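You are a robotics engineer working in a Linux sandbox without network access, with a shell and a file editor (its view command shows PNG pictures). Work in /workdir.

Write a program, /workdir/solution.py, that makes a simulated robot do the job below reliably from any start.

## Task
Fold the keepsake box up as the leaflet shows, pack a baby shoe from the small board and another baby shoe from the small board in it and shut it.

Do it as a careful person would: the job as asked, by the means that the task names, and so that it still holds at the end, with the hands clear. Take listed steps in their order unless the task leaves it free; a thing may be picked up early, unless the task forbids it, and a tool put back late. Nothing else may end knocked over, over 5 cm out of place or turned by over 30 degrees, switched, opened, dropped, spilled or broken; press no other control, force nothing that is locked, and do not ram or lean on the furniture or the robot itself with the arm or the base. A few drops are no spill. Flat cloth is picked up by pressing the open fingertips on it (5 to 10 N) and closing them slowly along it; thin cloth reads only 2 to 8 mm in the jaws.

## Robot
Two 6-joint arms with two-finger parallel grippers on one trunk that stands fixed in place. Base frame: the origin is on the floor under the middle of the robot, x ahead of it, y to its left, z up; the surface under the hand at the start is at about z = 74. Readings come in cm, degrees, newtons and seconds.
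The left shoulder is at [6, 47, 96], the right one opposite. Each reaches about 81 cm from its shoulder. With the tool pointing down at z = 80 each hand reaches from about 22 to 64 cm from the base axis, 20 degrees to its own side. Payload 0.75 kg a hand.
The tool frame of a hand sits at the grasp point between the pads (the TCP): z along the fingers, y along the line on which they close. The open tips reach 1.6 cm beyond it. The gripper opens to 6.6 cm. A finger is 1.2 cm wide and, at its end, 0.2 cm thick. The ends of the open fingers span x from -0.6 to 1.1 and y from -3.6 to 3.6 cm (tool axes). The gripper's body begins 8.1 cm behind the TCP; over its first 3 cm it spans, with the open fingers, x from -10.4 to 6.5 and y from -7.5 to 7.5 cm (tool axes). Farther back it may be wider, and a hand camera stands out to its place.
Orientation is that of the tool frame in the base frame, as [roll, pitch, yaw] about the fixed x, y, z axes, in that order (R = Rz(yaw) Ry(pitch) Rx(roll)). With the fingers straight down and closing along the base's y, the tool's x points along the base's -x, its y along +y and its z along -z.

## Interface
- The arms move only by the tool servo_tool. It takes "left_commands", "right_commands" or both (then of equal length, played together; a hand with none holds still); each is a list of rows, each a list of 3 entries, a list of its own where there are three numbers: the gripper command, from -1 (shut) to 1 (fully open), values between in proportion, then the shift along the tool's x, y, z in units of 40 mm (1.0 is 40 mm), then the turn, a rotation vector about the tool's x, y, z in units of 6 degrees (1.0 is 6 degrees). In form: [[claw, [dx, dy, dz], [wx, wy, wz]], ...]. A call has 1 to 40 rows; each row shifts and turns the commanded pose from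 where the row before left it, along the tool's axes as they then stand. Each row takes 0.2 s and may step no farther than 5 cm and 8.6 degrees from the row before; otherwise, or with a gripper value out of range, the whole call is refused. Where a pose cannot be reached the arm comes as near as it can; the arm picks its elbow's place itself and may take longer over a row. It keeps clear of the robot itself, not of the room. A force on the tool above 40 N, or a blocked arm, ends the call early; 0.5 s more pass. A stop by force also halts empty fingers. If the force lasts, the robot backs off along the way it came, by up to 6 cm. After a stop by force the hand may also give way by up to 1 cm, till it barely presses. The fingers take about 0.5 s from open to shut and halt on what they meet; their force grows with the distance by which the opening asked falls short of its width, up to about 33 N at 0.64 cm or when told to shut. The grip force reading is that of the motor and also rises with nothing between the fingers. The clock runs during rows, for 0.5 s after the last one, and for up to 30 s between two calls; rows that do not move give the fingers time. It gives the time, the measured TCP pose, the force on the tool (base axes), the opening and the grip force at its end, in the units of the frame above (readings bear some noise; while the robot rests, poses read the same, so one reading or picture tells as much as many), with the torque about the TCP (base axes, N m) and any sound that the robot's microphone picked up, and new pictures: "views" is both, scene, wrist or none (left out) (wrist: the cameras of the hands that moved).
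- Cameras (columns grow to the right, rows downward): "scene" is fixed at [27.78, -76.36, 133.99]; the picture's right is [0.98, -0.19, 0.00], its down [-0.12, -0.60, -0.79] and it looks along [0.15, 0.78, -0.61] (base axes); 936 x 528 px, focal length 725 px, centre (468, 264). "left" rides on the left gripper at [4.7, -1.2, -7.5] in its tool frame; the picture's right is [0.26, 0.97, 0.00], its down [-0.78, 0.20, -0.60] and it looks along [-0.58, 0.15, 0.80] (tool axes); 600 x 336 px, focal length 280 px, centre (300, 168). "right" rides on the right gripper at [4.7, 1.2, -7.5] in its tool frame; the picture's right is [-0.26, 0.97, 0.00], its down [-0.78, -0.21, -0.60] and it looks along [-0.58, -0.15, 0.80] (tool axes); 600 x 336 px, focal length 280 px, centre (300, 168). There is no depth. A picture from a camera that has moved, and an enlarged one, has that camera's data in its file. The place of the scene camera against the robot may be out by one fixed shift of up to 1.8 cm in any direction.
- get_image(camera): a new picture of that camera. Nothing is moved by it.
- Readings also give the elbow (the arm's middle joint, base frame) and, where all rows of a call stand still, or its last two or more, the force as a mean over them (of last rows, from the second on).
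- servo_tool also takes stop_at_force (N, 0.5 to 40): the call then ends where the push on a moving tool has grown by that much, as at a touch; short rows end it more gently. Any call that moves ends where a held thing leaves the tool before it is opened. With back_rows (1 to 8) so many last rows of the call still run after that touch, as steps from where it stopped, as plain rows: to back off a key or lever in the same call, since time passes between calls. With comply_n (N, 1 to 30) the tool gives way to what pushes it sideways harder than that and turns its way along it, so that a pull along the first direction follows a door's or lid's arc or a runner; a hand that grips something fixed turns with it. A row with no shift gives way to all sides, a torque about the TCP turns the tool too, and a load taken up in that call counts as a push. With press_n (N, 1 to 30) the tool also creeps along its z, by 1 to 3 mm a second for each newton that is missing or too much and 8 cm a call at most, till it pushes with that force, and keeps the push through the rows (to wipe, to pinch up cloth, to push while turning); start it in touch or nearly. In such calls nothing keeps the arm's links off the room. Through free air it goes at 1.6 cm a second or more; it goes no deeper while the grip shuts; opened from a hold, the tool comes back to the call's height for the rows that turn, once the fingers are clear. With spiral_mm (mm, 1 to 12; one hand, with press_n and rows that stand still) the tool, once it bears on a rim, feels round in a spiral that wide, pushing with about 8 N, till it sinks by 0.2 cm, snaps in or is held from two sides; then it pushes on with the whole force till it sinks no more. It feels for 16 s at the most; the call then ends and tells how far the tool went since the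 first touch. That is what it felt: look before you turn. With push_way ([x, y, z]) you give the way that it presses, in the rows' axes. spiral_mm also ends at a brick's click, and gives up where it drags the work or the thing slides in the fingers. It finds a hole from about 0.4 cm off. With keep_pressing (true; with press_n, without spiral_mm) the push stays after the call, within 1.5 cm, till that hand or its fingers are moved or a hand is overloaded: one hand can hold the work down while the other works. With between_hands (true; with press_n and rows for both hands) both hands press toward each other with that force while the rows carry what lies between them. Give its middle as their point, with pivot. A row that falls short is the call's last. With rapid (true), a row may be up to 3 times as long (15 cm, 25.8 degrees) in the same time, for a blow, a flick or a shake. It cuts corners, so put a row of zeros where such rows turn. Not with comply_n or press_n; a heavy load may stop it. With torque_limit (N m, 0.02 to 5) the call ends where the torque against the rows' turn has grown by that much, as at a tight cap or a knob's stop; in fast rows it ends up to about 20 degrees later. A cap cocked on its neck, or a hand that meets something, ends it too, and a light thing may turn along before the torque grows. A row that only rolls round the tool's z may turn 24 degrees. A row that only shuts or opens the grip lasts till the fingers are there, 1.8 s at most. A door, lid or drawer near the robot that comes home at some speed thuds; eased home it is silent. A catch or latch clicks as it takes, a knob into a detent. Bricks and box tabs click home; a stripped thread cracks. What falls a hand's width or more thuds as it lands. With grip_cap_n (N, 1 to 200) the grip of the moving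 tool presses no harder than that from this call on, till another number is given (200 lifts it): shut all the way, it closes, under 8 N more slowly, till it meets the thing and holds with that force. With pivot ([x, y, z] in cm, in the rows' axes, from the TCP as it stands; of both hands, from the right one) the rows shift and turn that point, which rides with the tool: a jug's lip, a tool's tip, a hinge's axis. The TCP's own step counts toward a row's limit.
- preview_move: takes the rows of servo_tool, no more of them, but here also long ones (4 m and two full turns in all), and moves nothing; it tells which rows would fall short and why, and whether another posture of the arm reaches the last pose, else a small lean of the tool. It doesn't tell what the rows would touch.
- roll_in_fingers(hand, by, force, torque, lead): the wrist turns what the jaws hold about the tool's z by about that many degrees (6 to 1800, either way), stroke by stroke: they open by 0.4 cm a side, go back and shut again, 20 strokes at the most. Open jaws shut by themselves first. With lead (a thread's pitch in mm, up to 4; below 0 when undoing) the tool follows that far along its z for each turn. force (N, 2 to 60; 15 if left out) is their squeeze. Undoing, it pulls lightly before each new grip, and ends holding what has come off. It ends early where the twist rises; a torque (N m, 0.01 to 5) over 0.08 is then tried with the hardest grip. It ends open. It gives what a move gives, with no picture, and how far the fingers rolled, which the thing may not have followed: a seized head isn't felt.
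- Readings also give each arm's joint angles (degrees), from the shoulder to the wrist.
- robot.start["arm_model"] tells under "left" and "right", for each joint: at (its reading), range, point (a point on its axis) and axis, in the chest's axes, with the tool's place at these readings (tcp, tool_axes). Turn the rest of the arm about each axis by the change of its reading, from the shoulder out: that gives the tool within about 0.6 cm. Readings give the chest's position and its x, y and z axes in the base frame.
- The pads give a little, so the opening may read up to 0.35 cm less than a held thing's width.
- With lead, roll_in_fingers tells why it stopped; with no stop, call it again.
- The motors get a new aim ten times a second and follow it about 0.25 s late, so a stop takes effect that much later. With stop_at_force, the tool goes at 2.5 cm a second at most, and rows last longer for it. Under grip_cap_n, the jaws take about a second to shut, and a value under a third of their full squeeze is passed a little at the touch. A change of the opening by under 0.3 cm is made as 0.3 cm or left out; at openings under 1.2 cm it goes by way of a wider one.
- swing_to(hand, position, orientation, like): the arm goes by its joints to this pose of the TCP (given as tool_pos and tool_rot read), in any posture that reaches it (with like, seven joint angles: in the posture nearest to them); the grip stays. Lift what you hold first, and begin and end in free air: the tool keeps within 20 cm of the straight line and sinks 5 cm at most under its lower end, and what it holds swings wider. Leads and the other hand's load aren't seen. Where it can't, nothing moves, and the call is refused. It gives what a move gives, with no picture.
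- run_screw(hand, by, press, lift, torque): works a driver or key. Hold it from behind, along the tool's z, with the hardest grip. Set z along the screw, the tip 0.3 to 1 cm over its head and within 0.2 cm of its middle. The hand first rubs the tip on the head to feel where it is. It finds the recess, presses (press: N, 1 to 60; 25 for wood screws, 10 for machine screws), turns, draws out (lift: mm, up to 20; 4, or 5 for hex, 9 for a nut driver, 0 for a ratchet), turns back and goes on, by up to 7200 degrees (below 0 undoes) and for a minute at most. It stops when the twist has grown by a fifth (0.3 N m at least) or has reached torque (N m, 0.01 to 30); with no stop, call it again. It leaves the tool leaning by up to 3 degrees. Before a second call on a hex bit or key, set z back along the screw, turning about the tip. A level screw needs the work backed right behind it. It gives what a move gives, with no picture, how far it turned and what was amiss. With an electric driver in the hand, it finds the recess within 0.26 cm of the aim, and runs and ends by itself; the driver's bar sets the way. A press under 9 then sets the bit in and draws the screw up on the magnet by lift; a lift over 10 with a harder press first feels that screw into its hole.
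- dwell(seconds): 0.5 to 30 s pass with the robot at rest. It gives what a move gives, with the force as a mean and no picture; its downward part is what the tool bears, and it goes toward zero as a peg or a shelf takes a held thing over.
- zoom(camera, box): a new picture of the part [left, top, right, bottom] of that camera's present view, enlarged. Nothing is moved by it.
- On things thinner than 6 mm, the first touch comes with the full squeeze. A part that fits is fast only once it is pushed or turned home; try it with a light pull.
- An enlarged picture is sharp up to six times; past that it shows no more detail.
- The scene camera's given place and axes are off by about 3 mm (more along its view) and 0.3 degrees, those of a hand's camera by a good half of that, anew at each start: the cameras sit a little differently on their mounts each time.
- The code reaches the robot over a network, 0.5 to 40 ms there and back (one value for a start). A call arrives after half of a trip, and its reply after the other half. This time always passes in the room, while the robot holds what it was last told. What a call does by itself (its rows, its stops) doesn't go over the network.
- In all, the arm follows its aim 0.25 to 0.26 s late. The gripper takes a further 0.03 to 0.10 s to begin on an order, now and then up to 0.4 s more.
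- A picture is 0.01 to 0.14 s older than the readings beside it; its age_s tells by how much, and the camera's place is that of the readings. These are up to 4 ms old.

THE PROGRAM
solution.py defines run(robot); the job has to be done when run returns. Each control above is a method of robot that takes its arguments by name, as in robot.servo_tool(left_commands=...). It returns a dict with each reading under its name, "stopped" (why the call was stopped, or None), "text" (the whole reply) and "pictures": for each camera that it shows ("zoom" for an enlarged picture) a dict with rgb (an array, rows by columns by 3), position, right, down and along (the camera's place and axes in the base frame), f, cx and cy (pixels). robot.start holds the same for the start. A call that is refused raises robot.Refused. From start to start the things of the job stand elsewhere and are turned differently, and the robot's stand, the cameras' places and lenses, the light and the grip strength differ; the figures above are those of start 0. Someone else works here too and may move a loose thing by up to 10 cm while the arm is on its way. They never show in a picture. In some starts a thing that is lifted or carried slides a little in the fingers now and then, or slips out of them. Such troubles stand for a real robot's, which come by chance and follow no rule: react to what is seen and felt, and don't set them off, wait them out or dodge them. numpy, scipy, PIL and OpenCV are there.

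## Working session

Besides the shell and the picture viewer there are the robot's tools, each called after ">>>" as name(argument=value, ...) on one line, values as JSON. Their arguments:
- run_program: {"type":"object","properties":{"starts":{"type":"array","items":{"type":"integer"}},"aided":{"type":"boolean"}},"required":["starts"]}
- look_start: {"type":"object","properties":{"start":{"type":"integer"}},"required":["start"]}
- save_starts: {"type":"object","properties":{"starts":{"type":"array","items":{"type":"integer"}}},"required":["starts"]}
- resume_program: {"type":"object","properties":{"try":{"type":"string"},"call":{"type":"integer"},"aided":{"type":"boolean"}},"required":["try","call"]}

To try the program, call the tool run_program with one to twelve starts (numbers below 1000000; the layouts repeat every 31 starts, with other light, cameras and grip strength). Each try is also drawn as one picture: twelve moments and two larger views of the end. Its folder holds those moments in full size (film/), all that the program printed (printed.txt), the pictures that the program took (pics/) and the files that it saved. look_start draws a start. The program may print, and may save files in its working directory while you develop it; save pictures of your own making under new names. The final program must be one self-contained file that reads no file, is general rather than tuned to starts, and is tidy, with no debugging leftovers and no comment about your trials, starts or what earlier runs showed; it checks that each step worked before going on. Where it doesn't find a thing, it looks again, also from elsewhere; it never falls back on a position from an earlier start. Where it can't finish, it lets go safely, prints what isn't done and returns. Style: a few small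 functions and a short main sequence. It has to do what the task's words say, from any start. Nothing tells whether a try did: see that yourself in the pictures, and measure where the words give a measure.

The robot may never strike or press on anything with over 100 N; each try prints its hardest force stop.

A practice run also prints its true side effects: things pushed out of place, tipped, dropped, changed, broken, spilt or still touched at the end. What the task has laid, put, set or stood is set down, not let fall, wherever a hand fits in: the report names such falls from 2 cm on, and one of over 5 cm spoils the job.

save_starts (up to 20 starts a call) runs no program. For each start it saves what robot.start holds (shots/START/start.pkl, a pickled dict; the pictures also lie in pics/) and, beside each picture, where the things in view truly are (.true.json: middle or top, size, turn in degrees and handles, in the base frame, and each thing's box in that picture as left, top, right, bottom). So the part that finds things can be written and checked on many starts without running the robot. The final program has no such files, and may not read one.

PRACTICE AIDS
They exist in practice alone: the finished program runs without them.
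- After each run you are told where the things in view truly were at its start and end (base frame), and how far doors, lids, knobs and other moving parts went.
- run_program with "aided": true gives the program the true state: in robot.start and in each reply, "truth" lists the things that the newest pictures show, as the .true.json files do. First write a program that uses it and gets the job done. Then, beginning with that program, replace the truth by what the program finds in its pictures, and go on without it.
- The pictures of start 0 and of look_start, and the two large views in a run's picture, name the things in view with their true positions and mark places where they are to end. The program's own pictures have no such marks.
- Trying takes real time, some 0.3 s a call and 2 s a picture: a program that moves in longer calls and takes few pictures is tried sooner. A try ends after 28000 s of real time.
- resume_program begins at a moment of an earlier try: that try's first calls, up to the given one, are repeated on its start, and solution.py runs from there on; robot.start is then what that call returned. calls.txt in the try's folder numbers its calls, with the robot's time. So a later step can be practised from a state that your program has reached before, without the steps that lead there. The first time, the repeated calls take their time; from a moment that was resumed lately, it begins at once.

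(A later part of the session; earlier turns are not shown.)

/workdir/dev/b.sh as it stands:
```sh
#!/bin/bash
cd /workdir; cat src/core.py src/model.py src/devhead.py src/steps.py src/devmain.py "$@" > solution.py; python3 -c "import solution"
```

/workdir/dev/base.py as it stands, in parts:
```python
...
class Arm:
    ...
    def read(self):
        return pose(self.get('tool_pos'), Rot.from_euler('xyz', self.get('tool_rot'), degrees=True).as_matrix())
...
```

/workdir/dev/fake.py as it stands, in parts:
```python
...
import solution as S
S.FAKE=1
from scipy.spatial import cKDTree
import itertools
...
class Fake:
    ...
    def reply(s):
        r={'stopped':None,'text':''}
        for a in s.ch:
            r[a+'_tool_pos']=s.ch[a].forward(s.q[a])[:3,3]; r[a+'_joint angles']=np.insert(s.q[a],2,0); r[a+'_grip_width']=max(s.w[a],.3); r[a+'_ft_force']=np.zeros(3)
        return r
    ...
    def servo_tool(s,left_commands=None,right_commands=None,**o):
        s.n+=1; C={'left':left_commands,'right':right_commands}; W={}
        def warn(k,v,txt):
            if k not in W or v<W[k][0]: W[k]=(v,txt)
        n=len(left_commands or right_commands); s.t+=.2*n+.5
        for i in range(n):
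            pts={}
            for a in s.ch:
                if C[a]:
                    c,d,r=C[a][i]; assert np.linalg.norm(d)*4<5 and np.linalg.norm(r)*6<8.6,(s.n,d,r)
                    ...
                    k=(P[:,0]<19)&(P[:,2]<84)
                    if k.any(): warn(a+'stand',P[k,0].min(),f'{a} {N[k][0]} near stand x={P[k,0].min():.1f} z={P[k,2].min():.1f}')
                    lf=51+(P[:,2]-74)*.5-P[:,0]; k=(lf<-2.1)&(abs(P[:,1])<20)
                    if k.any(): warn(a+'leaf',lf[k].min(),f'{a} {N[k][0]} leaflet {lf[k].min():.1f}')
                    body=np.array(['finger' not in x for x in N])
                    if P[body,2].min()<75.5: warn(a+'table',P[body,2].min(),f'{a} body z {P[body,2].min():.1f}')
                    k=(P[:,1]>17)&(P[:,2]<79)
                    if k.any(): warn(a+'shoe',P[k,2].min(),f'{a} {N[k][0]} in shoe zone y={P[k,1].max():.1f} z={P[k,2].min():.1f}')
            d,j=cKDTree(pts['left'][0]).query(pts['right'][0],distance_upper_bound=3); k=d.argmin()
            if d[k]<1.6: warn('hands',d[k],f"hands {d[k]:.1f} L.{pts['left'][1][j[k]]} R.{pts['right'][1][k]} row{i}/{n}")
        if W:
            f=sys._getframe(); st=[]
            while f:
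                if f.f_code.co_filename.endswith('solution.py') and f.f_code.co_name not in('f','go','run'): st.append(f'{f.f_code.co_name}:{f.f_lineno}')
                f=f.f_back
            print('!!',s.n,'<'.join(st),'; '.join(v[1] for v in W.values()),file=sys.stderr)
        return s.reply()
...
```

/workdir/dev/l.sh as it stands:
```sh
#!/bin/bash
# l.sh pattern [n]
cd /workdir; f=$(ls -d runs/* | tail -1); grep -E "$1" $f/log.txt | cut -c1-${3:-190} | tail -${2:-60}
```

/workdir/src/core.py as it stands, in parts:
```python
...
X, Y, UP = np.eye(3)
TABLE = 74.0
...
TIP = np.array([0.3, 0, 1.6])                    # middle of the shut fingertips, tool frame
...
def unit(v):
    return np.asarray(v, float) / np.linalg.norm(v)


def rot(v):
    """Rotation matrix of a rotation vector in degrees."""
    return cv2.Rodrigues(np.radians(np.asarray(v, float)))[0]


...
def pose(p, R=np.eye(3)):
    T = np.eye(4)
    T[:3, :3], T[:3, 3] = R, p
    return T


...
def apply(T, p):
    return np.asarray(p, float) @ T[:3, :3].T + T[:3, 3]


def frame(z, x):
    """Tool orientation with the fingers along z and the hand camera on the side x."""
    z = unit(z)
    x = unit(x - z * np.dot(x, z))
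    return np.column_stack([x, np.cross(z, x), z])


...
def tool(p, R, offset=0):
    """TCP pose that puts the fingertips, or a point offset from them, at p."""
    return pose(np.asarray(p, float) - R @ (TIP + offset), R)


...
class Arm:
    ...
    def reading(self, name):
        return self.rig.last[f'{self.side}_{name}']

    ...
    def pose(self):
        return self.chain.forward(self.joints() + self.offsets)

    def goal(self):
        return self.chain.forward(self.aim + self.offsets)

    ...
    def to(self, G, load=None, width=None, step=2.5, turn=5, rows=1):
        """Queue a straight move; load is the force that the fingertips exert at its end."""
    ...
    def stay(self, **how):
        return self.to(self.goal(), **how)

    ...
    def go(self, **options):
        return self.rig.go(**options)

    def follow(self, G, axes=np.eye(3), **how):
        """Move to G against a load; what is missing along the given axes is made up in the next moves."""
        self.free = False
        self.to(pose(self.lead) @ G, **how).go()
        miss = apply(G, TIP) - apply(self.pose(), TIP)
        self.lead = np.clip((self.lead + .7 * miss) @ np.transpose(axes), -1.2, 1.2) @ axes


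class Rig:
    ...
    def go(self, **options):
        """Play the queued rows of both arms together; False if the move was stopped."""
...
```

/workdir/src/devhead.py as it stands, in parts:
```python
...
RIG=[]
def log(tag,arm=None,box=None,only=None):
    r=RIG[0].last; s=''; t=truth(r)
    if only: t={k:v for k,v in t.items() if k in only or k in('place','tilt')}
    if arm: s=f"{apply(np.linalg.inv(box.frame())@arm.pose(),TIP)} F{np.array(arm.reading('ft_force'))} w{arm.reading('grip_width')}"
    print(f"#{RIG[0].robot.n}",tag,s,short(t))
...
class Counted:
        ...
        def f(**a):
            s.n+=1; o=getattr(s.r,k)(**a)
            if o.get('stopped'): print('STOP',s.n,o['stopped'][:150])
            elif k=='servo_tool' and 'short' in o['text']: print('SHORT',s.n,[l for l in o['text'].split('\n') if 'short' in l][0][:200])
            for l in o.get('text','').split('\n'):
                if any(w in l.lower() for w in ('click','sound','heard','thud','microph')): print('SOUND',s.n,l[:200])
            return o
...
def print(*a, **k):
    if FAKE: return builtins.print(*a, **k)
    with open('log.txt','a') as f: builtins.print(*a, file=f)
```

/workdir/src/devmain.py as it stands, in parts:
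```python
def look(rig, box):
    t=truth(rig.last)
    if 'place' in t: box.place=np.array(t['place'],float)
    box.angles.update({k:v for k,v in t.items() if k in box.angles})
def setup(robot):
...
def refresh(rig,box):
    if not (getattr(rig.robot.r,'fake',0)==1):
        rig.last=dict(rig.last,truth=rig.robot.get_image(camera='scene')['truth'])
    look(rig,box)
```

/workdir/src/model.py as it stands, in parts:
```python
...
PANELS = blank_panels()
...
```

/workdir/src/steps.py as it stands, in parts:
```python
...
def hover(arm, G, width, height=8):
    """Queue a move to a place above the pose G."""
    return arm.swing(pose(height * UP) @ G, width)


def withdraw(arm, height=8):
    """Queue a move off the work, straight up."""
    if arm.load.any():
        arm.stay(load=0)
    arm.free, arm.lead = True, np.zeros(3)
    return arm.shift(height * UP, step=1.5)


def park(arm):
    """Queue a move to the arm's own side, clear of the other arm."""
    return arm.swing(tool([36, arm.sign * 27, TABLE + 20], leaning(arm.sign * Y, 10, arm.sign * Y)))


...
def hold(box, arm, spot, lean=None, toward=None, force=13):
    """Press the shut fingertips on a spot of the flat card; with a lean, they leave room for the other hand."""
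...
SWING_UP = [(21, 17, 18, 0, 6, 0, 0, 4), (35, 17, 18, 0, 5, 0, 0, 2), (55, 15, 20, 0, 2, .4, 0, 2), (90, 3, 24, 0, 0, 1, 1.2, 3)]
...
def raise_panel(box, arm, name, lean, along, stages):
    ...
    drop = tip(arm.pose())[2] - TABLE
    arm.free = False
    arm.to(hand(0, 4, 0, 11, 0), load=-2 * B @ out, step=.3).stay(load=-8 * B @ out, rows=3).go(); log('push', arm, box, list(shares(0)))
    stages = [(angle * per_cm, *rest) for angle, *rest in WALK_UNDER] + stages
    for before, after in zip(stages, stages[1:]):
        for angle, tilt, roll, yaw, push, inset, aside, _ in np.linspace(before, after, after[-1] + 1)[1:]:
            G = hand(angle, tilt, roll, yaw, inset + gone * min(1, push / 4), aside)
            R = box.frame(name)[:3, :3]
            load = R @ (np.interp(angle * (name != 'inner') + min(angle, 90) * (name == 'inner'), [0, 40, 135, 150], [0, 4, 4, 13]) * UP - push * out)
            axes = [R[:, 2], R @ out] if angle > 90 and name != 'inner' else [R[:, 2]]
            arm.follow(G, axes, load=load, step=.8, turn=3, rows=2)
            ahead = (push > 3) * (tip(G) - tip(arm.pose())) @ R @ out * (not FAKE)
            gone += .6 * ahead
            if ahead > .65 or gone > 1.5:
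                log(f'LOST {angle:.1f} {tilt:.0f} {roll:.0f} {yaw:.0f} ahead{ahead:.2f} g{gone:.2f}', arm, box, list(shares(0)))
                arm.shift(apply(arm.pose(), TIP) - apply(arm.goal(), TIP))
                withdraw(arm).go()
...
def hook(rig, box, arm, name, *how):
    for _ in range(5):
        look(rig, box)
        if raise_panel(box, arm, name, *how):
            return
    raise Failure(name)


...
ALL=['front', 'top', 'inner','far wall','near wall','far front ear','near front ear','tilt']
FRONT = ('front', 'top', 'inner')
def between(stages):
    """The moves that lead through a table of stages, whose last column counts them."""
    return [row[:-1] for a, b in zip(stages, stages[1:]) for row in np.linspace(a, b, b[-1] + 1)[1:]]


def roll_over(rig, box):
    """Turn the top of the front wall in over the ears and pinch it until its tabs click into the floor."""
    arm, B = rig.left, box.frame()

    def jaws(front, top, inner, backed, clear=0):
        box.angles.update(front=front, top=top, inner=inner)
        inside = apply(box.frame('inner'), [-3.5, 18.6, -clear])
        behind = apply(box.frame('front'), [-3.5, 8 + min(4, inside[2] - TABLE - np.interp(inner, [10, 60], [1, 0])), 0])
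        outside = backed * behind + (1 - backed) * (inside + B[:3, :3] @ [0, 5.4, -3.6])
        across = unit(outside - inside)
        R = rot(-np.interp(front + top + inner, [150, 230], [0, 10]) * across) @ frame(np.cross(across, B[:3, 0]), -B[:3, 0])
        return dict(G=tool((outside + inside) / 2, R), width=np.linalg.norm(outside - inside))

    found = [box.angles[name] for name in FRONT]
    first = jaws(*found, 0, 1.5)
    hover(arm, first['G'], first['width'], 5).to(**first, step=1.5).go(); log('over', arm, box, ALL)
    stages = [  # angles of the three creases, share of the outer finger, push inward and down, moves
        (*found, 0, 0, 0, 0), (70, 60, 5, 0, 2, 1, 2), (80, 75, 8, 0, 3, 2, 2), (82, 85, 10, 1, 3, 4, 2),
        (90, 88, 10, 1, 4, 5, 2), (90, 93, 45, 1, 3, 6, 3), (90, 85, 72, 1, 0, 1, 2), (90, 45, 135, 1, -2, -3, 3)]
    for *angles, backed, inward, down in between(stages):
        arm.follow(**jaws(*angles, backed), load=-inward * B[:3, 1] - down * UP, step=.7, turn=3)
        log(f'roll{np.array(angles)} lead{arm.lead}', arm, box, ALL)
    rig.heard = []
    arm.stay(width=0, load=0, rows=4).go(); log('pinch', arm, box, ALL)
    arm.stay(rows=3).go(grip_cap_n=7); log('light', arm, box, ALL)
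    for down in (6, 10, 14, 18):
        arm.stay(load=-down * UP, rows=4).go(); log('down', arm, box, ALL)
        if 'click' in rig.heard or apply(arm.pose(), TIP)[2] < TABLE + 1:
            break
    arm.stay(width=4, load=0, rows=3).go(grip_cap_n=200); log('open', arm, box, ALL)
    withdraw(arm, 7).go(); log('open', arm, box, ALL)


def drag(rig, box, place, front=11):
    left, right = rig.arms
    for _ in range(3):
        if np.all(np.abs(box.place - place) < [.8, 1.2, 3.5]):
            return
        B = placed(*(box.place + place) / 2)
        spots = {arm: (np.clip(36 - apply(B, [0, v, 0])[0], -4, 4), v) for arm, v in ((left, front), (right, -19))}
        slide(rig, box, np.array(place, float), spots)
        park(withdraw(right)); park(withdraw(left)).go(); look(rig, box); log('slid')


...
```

```bash
cd /workdir; python3 - <<'E'
s=open('src/steps.py').read()
a=s.index("def roll_over"); b=s.index("def drag")
s=s[:a]+'''def roll_over(rig, box):
    """Turn the top of the front wall in over the ears and pinch it until its tabs click into the floor."""
    arm, B = rig.left, box.frame()
    outward = B[:3, 1]

    def jaws(front, top, inner, spot, backed, clear=0):
        box.angles.update(front=front, top=top, inner=inner)
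        inside = apply(box.frame('inner'), [-4, spot, -clear])
        behind = apply(box.frame('front'), [-4, 8 + min(4, inside[2] - TABLE - np.interp(inner, [10, 60], [1, 0])), -.15])
        outside = backed * behind + (1 - backed) * (inside + 5.4 * outward - 3.6 * UP)
        across = unit(outside - inside)
        R = rot(-np.interp(front + top + inner, [150, 230], [0, 10]) * across) @ frame(np.cross(across, B[:3, 0]), -B[:3, 0])
        return dict(G=tool((outside + inside) / 2, R), width=np.linalg.norm(outside - inside))

    found = [box.angles[name] for name in FRONT]
    first = jaws(*found, 18.6, 0, 1.5)
    hover(arm, first['G'], first['width'], 5).to(**first, step=1.5).go(); log('over', arm, box, ALL)
    stages = [  # angles of the three creases, spot on the inner wall, share of the outer finger, push inward and down, moves
        (*found, 18.6, 0, 0, 0, 0), (70, 60, 5, 18.6, 0, 2, 1, 2), (80, 75, 8, 18.6, 0, 3, 2, 2), (82, 85, 10, 18.6, 1, 3, 4, 2),
        (90, 88, 10, 18.6, 1, 4, 5, 2), (90, 95, 40, 18.8, 1, 2, 7, 3), (90, 97, 60, 19.3, 1, 0, 10, 3)]
    for *where, inward, down in between(stages):
        arm.follow(**jaws(*where), load=-inward * outward - down * UP, step=.7, turn=3)
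        log(f'roll{np.array(where)} lead{arm.lead}', arm, box, ALL)
    rig.heard = []
    G = tool(apply(B, [-4, 7.8, 1.1]), arm.goal()[:3, :3])
    for twist in (0, 0, 4, -4, 0):
        arm.to(G @ pose(0, rot(twist * UP)), width=0, load=6 * outward + 3 * UP, rows=6).go(); log('pinch', arm, box, ALL); print(arm.reading('grasp_force'))
        if arm.reading('grip_width') < 1.15 and not twist:
            break
    arm.stay(load=0, rows=3).go(grip_cap_n=7); log('light', arm, box, ALL)
    for down in (6, 10, 14, 18):
        if 'click' in rig.heard or apply(arm.pose(), TIP)[2] < TABLE + .5:
            break
        arm.stay(load=-down * UP, rows=4).go(); log('down', arm, box, ALL)
    arm.stay(width=4, load=0, rows=3).go(grip_cap_n=200); log('open', arm, box, ALL)
    withdraw(arm, 7).go(); log('open', arm, box, ALL)


'''+s[b:]
open('src/steps.py','w').write(s)
E
cat > src/x5.py <<'E'
def run(robot):
    rig,box=setup(robot); refresh(rig,box)
    if FAKE:
        box.place=np.array([35,-9,0.]); box.angles.update(front=51,top=38,inner=2); park(rig.left); park(rig.right).go(); hold(box,rig.right,(2,-3),20).go()
    roll_over(rig,box)
    park(rig.left); park(withdraw(rig.right)).go(); refresh(rig,box); log('FRONT')
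E
dev/b.sh src/x5.py; python3 dev/fake.py 0; wc -l runs/050_start0/calls.txt; awk 'NR>1{d=$2-p; if(d>3.5)printf "%s:%.1f ",$1,d} {p=$2}' runs/050_start0/calls.txt | tail -c 200
```

```text
261 runs/050_start0/calls.txt
140:8.2 141:7.5 144:8.6 145:8.6 147:7.4 149:8.2 150:7.5 153:8.6 155:4.6 162:4.9 163:8.6 165:7.4 167:8.1 168:7.6 171:8.6 173:8.6 177:8.2 178:7.5 181:8.6 183:5.0 188:4.6 189:8.6 191:6.1 235:4.4 261:8.6 Traceback (most recent call last):
  File "/workdir/dev/fake.py", line 82, in <module>
    try: S.run(f)
         ~~~~~^^^
  File "/workdir/solution.py", line 651, in run
    roll_over(rig,box)
    ~~~~~~~~~^^^^^^^^^
  File "/workdir/solution.py", line 570, in roll_over
    arm.to(G @ pose(0, rot(twist * UP)), width=0, load=6 * outward + 3 * UP, rows=6).go(); log('pinch', arm, box, ALL); print(arm.reading('grasp_force'))
                                                                                                                              ~~~~~~~~~~~^^^^^^^^^^^^^^^
  File "/workdir/solution.py", line 143, in reading
    return self.rig.last[f'{self.side}_{name}']
           ~~~~~~~~~~~~~^^^^^^^^^^^^^^^^^^^^^^^
KeyError: 'left_grasp_force'
```

```bash
cd /workdir; sed -i "s/r\[a+'_ft_force'\]=np.zeros(3)/r[a+'_ft_force']=np.zeros(3); r[a+'_grasp_force']=20/" dev/fake.py; python3 dev/fake.py 0
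```

```text
calls 25 time 46.49999999999999 #25 FRONT   None
```

>>> resume_program(try="runs/050_start0", call=235, aided=true)

```text
start 0: the program ran to its end; ended at 575 s after 23 calls; force stops 0; side effects: none; picture: runs/051_start0/film.png
truly, at the start (base frame, cm): keepsake box middle [41.0, -1.6, 74.1], turned -171.0 degrees; baby shoe middle [44.2, 27.9, 76.2], turned -68.0 degrees; keepsake box inside top [41.0, -1.8, 74.3], turned -171.0 degrees; baby shoe middle [30.9, 23.5, 76.2], turned -73.0 degrees; keepsake box right side middle [30.2, -3.4, 74.1], turned to -0.0 degrees (shut 90.0, open 0.0); keepsake box right back ear middle [32.0, -14.0, 74.1], turned to 0.0 degrees (shut 90.0, open 0.0); keepsake box back wall middle [42.8, -12.4, 74.1], turned to -0.0 degrees (shut 90.0, open 0.0); keepsake box right front ear middle [28.5, 7.2, 74.1], turned to -0.0 degrees (shut 90.0, open 0.0); keepsake box right lid wing middle [34.9, -24.6, 74.1], turned to 0.0 degrees (shut 90.0, open 0.0); keepsake box lid middle [44.5, -22.6, 74.1], turned to 0.0 degrees (shut 90.0, open 0.0); keepsake box front wall middle [39.2, 9.2, 74.1], turned to -0.0 degrees (shut 90.0, open 0.0); keepsake box left side middle [51.8, 0.2, 74.1], turned to -0.0 degrees (shut 90.0, open 0.0); keepsake box left back ear middle [53.5, -10.4, 74.1], turned to 0.0 degrees (shut 90.0, open 0.0); keepsake box wall top middle [38.7, 12.2, 74.1], turned to -0.0 degrees (shut 90.0, open 0.0); small board middle [37.5, 25.8, 74.2], turned -71.0 degrees; keepsake box inner wall middle [38.2, 15.2, 74.1], turned to -0.0 degrees (shut 90.0, open 0.0)
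truly, at the end (base frame, cm): keepsake box middle [34.7, -9.9, 74.1], turned -179.0 degrees; baby shoe middle [44.2, 27.9, 76.2], turned -68.0 degrees; keepsake box inside top [34.7, -10.0, 74.3], turned -179.0 degrees; baby shoe middle [30.9, 23.5, 76.2], turned -73.0 degrees; keepsake box left back ear middle [40.1, -17.9, 76.9], turned to 83.3 degrees (shut 90.0, open 0.0); keepsake box lid middle [35.0, -31.2, 74.2], turned to -0.0 degrees (shut 90.0, open 0.0); keepsake box right back ear middle [29.6, -17.9, 76.9], turned to 87.2 degrees (shut 90.0, open 0.0); keepsake box back wall middle [34.9, -20.8, 74.2], turned to 0.0 degrees (shut 90.0, open 0.0); small board middle [37.5, 25.8, 74.2], turned -71.0 degrees; keepsake box left lid wing middle [44.8, -31.4, 74.2], turned to 0.4 degrees (shut 90.0, open 0.0); keepsake box right lid wing middle [25.2, -31.6, 74.2], turned to 0.5 degrees (shut 90.0, open 0.0); keepsake box lid flap middle [35.1, -41.1, 74.2], turned to 0.4 degrees (shut 90.0, open 0.0); keepsake box left side middle [42.9, -9.7, 76.9], turned to 89.1 degrees (shut 90.0, open 0.0); keepsake box right side middle [26.6, -10.0, 76.9], turned to 90.3 degrees (shut 90.0, open 0.0); keepsake box wall top middle [34.6, -2.0, 79.7], turned to 80.5 degrees (shut 90.0, open 0.0); keepsake box inner wall middle [34.6, -2.4, 77.0], turned to 98.6 degrees (shut 90.0, open 0.0)
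truly, parts that move: keepsake box right side turns from 90 (shut) to 0 (open) degrees: -0 at the start, -0 to 90.4 on the way, 90.3 at the end; keepsake box right back ear turns from 90 (shut) to 0 (open) degrees: 0 at the start, -27.9 to 148.7 on the way, 87.2 at the end; keepsake box back wall turns from 90 (shut) to 0 (open) degrees: -0 at the start, -0.1 to 0.3 on the way, 0 at the end; keepsake box right front ear turns from 90 (shut) to 0 (open) degrees: -0 at the start, -28 to 151.2 on the way, 89.6 at the end; keepsake box right lid wing turns from 90 (shut) to 0 (open) degrees: 0 at the start, 0 to 0.7 on the way, 0.5 at the end; keepsake box lid turns from 90 (shut) to 0 (open) degrees: 0 at the start, -0.2 to 0.3 on the way, -0 at the end; keepsake box front wall turns from 90 (shut) to 0 (open) degrees: -0 at the start, -1.6 to 90.6 on the way, 89.6 at the end; keepsake box left side turns from 90 (shut) to 0 (open) degrees: -0 at the start, -0 to 90.4 on the way, 89.1 at the end
```

```bash
cd /workdir; dev/l.sh "." 24
```

```text
#2 over [-3.9 15.7  8.4] F[ 0.  -0.4  1.5] w6.61 inner=2 fw=87 top=38 front=50 nw=88 nfe=89 ffe=87 [35.1, -9.5, 1.0]
#3 roll[60.2 49.2  3.2 18.6  0. ] lead[-0.   0.1  0. ] [-4.  11.8  7.8] F[-2.   3.9  1.7] w6.61 inner=2 top=46 fw=87 nfe=89 front=64 nw=88 ffe=87 [35.1, -9.5, 1.0]
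#4 roll[70.  60.   5.  18.6  0. ] lead[-0.   0.1 -0.1] [-4.   9.3  7.3] F[-1.5  2.8  1.6] w6.61 inner=3 top=53 nfe=89 front=76 fw=87 ffe=88 nw=88 [35.1, -9.5, 1.0]
#5 roll[75.  67.5  6.5 18.6  0. ] lead[-0.1  0.2 -0.1] [-4.   8.1  6.4] F[-0.7  2.6  2.2] w6.61 top=62 inner=5 nfe=89 front=80 fw=87 ffe=88 nw=88 [35.1, -9.5, 1.0]
#6 roll[80.  75.   8.  18.6  0. ] lead[-0.1  0.2 -0.1] [-4.   7.1  5.5] F[-0.4  3.9  2.7] w6.61 top=70 nfe=89 inner=6 front=85 fw=87 ffe=89 nw=88 [35.1, -9.5, 1.0]
#7 roll[81.  80.   9.  18.6  0.5] lead[-0.1  0.2 -0.1] [-4.   6.7  5. ] F[-0.2  3.5  2.2] w6.0 nfe=89 top=77 inner=8 front=85 fw=87 nw=88 ffe=89 [35.1, -9.5, 1.0]
#8 roll[82.  85.  10.  18.6  1. ] lead[-0.   0.2  0.1] [-4.   6.5  4.8] F[-1.4  3.2  2.8] w5.36 nfe=89 top=84 inner=10 front=86 fw=88 nw=88 ffe=91 [35.1, -9.5, 1.0]
#9 roll[86.  86.5 10.  18.6  1. ] lead[-0.   0.2  0.1] [-4.   6.2  4.7] F[-0.4  3.2  3. ] w5.36 nfe=93 top=84 inner=10 front=90 fw=89 nw=89 ffe=96 [35.1, -9.5, 1.0]
#10 roll[90.  88.  10.  18.6  1. ] lead[0.  0.1 0.2] [-4.1  6.   4.5] F[0.5 3.2 3. ] w5.36 nfe=94 top=88 inner=12 front=91 fw=89 nw=89 ffe=96 [35.1, -9.5, 1.0]
#11 roll[90.  90.3 20.  18.7  1. ] lead[0.1 0.1 0.4] [-4.1  5.9  3.7] F[-0.7  3.5  2.7] w5.05 nfe=93 inner=14 top=98 front=90 fw=90 nw=90 ffe=93 [35.1, -9.5, 1.0]
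#12 roll[90.  92.7 30.  18.7  1. ] lead[0.2 0.2 0.4] [-4.1  6.   3. ] F[-1.8  4.   4.2] w4.75 nfe=92 inner=24 top=98 front=90 fw=90 nw=90 ffe=92 [35.1, -9.5, 1.0]
#13 roll[90.  95.  40.  18.8  1. ] lead[0.3 0.2 0.5] [-4.2  6.3  2.3] F[-0.2  0.8  4.2] w4.29 nfe=92 inner=36 front=90 top=98 fw=90 nw=90 ffe=91 [35.1, -9.5, 1.0]
#14 roll[90.  95.7 46.7 19.   1. ] lead[0.4 0.1 0.8] [-4.2  6.6  1.5] F[-1.9  1.8  3.8] w3.76 nfe=91 inner=49 front=90 top=98 fw=90 nw=90 ffe=91 [35.1, -9.5, 1.0]
#15 roll[90.  96.3 53.3 19.1  1. ] lead[ 0.4 -0.1  1. ] [-4.1  6.9  1.1] F[-1.7  1.4  2.6] w3.5 nfe=90 inner=56 front=90 top=98 fw=90 nw=90 ffe=90 [35.1, -9.5, 1.0]
#16 roll[90.  97.  60.  19.3  1. ] lead[ 0.5 -0.1  1.2] [-4.   7.   0.9] F[-0.9  1.1  4.4] w3.12 nfe=90 inner=60 front=90 top=98 fw=90 nw=90 ffe=90 [35.1, -9.5, 1.0]
#17 pinch [-4.   7.9  1.2] F[ 0.1 -7.1 -1.1] w0.84 nfe=90 front=90 inner=110 top=71 fw=89 nw=90 ffe=90 [35.1, -9.4, 1.0]
27.0
#18 light [-4.   7.9  1.2] F[-2.9  7.7  3.9] w0.87 nfe=90 front=90 inner=109 top=71 fw=89 nw=90 ffe=90 [35.1, -9.4, 1.0]
SOUND 19 heard: click, click
#19 down [-4.   7.9  1.1] F[-1.5  2.9 10.8] w0.91 nfe=90 front=90 inner=100 top=80 fw=89 nw=90 ffe=90 [35.1, -9.4, 1.0]
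#20 open [-3.8  7.8  1. ] F[-0.2  0.1 -2.3] w4.03 nfe=90 inner=99 front=90 top=80 fw=89 nw=90 ffe=90 [35.1, -9.4, 1.0]
#21 open [-4.   7.9  7.9] F[ 0.2 -0.7 -1.4] w4.03 top=80 nfe=90 fw=89 inner=99 front=90 nw=90 ffe=90 [35.1, -9.4, 1.0]
#23 FRONT  fbe=83 nbe=87 fw=89 nw=90 top=80 inner=99 [34.7, -9.9, 1.0]
```

```bash
cd /workdir; python3 - <<'E'
s=open('dev/fake.py').read()
s=s.replace("""            d,j=cKDTree(pts""","""            box=S.RIG[1]
            for a in s.ch:
                if not C[a]: continue
                P,N=pts[a]
                for nm in box.angles:
                    F=box.frame(nm)
                    if abs(F[2,2])>.97 and F[2,3]<74.5: continue
                    if nm in S.ACTIVE: continue
                    L=S.apply(np.linalg.inv(F),P); o=np.array(S.PANELS[nm][3]); lo,hi=np.r_[o.min(0),0],np.r_[o.max(0),.3]
                    d=np.linalg.norm(np.maximum(0,np.maximum(lo-L,L-hi)),axis=1); k=d.argmin()
                    if d[k]<.55: warn(a+nm,d[k],f'{a} {N[k]} {d[k]:.1f} from {nm}')
            d,j=cKDTree(pts""")
s=s.replace("S.FAKE=1\n","S.FAKE=1; S.ACTIVE=[]\n")
s=s.replace("""        s.n+=1; C=""","""        f=sys._getframe(); S.ACTIVE[:]=[]
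        while f:
            if f.f_code.co_name in('raise_panel','fold_ear'): S.ACTIVE+=[f.f_locals['name']]+['front','top']*(f.f_locals['name']=='inner')
            if f.f_code.co_name=='roll_over': S.ACTIVE+=['front','top','inner','near front ear']
            S.ACTIVE+=list(f.f_locals.get('ACT',[])); f=f.f_back
        s.n+=1; C=""")
open('dev/fake.py','w').write(s)
s=open('src/steps.py').read()
s=s.replace("(90, 95, 40, 18.8, 1, 2, 7, 3), (90, 97, 60, 19.3, 1, 0, 10, 3)","(90, 95, 40, 18.8, 1, 2, 5, 3), (90, 97, 60, 19.2, 1, 0, 6, 3)")
s=s.replace("""def drag(rig, box, place, front=11):""","""def drag(rig, box, place, front=11, back=-19):""").replace("((left, front), (right, -19))","((left, front), (right, back))")
s=s.replace("""            load = R @ (np.interp(angle * (name != 'inner') + min(angle, 90) * (name == 'inner'), [0, 40, 135, 150], [0, 4, 4, 13]) * UP - push * out)""","""            load = R @ (np.interp(angle, [0, 40, 135, 150], [0, 4, 4, 13 if 'wall' in name else 4]) * UP - push * out)""")
s+='''

def fold_lid_edges(rig, box, peaks=(160, 160, 172)):
    left, right = rig.arms
    drag(rig, box, [35, 7, 0], 2, -21)
    hold(box, left, (0, -17.5), 26, force=15).go()
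    hook(rig, box, right, 'far wing', -Y, .5, SWING_UP + [(peaks[0], 6, 26, 0, 0, 1, 2, 7)])
    park(right); park(withdraw(left)).go(); look(rig, box)
    drag(rig, box, [37, 7, 7], 2, -21)
    hold(box, left, (0, -17.5), 26, force=15).go()
    hook(rig, box, right, 'near wing', -Y, .5, SWING_UP + [(peaks[1], 6, 26, 0, 0, 1, 2, 7)])
    park(right).go()
    hook(rig, box, right, 'flap', X, 1.5, SWING_UP + [(peaks[2], 6, 26, 0, 0, 1, 1.2, 8)])
    park(right); park(withdraw(left)).go(); look(rig, box)
'''
open('src/steps.py','w').write(s)
E
cat > src/x5.py <<'E'
TRAY={'far wall':90,'near wall':90,'far front ear':90,'near front ear':90,'far back ear':88,'near back ear':88,'front':90,'top':80,'inner':99}
def run(robot):
    rig,box=setup(robot); refresh(rig,box)
    box.angles.update(TRAY)
    if FAKE:
        box.place=np.array([35,-9,0.]); park(rig.left); park(rig.right).go()
    fold_lid_edges(rig,box); refresh(rig,box); log('EDGES')
E
dev/b.sh src/x5.py; python3 dev/fake.py 0 2>&1 | cut -c1-220
```

```text
!! 2 slide:404<drag:589<fold_lid_edges:633 left pitch 0; left phantom 438 q[61. 50. 89. -3.  0.  3.] at [35. -5. 73.]; left cam 0.0 from front; left finger1 0.0 from top; left finger1 0.0 from inner; left finger1 0.4 fro
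!! 3 slide:413<drag:589<fold_lid_edges:633 left pitch 2; left finger1 0.0 from front; left cam 0.0 from top; left finger1 0.0 from inner; left rail 0.4 from near wall; left cam 0.0 from near front ear
!! 4 slide:413<drag:589<fold_lid_edges:633 left cam 0.0 from front; left cam 0.0 from top; left cam 0.0 from inner; left cam 0.0 from near front ear
!! 5 slide:413<drag:589<fold_lid_edges:633 left cam 0.0 from front; left cam 0.0 from top; left cam 0.0 from inner; left cam 0.0 from near front ear
!! 6 slide:413<drag:589<fold_lid_edges:633 left cam 0.3 from top; left cam 0.2 from inner
!! 10 drag:590<fold_lid_edges:633 left finger1 0.4 from top; left finger1 0.1 from inner
!! 11 fold_lid_edges:634 left phantom 37 q[ 59.  60.  55.  19.  44. 137.] at [ 35. -10.  75.]
!! 12 fold_lid_edges:634 left phantom 35 q[ 59.  62.  57.  18.  45. 137.] at [34. -8. 72.]
!! 58 fold_lid_edges:636 left phantom 36 q[ 59.  59.  55.  19.  44. 137.] at [ 35. -10.  77.]; left mount 0.4 from far back ear; left mount 0.4 from near back ear
!! 64 fold_lid_edges:638 left phantom 46 q[ 56.  65.  46.  16.  47. 145.] at [ 39. -10.  75.]
!! 65 fold_lid_edges:638 left phantom 44 q[ 56.  66.  48.  15.  48. 145.] at [38. -8. 73.]
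!! 85 follow:214<raise_panel:474<hook:501<fold_lid_edges:639 right pitch 1; right phantom 59 q[ 47.  23. 132.  51.   1.  89.] at [ 32. -19.  76.]
!! 86 follow:214<raise_panel:474<hook:501<fold_lid_edges:639 right pitch 4
!! 90 follow:214<raise_panel:474<hook:501<fold_lid_edges:639 right pitch 6
!! 91 follow:214<raise_panel:474<hook:501<fold_lid_edges:639 right pitch 4
!! 92 follow:214<raise_panel:474<hook:501<fold_lid_edges:639 right pitch 2; right phantom 42 q[ 48.  22. 131.  71.   2.  58.] at [ 32. -18.  77.]
!! 93 follow:214<raise_panel:474<hook:501<fold_lid_edges:639 right pitch 3; right phantom 35 q[ 48.  21. 131.  62.   3.  68.] at [ 32. -18.  77.]
!! 94 follow:214<raise_panel:474<hook:501<fold_lid_edges:639 right pitch 3
!! 95 follow:214<raise_panel:474<hook:501<fold_lid_edges:639 right pitch 5
!! 119 follow:214<raise_panel:474<hook:501<fold_lid_edges:641 right finger1 0.3 from far wing
!! 120 follow:214<raise_panel:474<hook:501<fold_lid_edges:641 right finger1 0.0 from far wing
!! 121 follow:214<raise_panel:474<hook:501<fold_lid_edges:641 right finger1 0.0 from far wing; right mount leaflet -2.7
!! 122 follow:214<raise_panel:474<hook:501<fold_lid_edges:641 right mount leaflet -2.4
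!! 132 follow:214<raise_panel:474<hook:501<fold_lid_edges:641 right finger1 0.2 from far wing
!! 133 follow:214<raise_panel:474<hook:501<fold_lid_edges:641 right finger1 0.5 from far wing
!! 145 follow:214<raise_panel:474<hook:501<fold_lid_edges:641 right mount leaflet -2.6
!! 146 follow:214<raise_panel:474<hook:501<fold_lid_edges:641 right mount leaflet -2.5; hands 1.5 L.cam R.finger1 row1/2
!! 147 follow:214<raise_panel:474<hook:501<fold_lid_edges:641 right mount leaflet -2.4; hands 0.8 L.cam R.finger1 row1/2
!! 148 follow:214<raise_panel:474<hook:501<fold_lid_edges:641 right mount leaflet -2.3; hands 0.2 L.cam R.finger1 row1/2
!! 149 follow:214<raise_panel:474<hook:501<fold_lid_edges:641 right mount leaflet -2.4; hands 0.3 L.cam R.finger1 row0/2
!! 150 follow:214<raise_panel:474<hook:501<fold_lid_edges:641 right mount leaflet -2.6; hands 0.2 L.cam R.finger1 row0/2
!! 151 follow:214<raise_panel:474<hook:501<fold_lid_edges:641 right mount leaflet -2.8; right finger-1 0.3 from far wing; hands 0.5 L.cam R.finger1 row1/2
!! 152 follow:214<raise_panel:474<hook:501<fold_lid_edges:641 right mount leaflet -3.1; right finger-1 0.2 from far wing; hands 0.3 L.cam R.finger1 row0/2
!! 153 follow:214<raise_panel:474<hook:501<fold_lid_edges:641 right mount leaflet -3.4; right finger-1 0.1 from far wing; hands 0.2 L.finger-1 R.finger1 row0/2
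!! 154 follow:214<raise_panel:488<hook:501<fold_lid_edges:641 right mount leaflet -3.5; right finger1 0.0 from far wing; hands 0.2 L.finger-1 R.finger1 row3/8; right phantom 34 q[35. 59. 58. 17. 86. 22.] at [ 42. -15.  7
!! 155 follow:214<raise_panel:488<hook:501<fold_lid_edges:641 right phantom 34 q[35. 59. 58. 17. 86. 22.] at [ 42. -15.  75.]; right mount leaflet -3.4; right finger1 0.1 from far wing; hands 0.3 L.finger-1 R.finger1 row
!! 156 follow:214<raise_panel:488<hook:501<fold_lid_edges:641 right mount leaflet -3.4; right finger1 0.1 from far wing; hands 0.2 L.finger-1 R.finger1 row2/8; right phantom 34 q[35. 59. 58. 17. 86. 22.] at [ 42. -15.  7
!! 157 follow:214<raise_panel:488<hook:501<fold_lid_edges:641 right phantom 34 q[35. 59. 58. 17. 86. 22.] at [ 42. -15.  75.]; right mount leaflet -3.4; right finger-1 0.0 from far wing; hands 0.2 L.finger-1 R.finger1 ro
!! 158 raise_panel:493<hook:501<fold_lid_edges:641 right mount leaflet -3.3; right finger-1 0.0 from far wing; hands 0.5 L.finger-1 R.finger1 row0/13
!! 159 fold_lid_edges:642 left phantom 45 q[ 56.  63.  46.  16.  47. 145.] at [ 39. -10.  77.]; left mount 0.4 from far back ear; left mount 0.4 from near back ear
calls 160 time 249.80000000000044 #160 EDGES   None
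```

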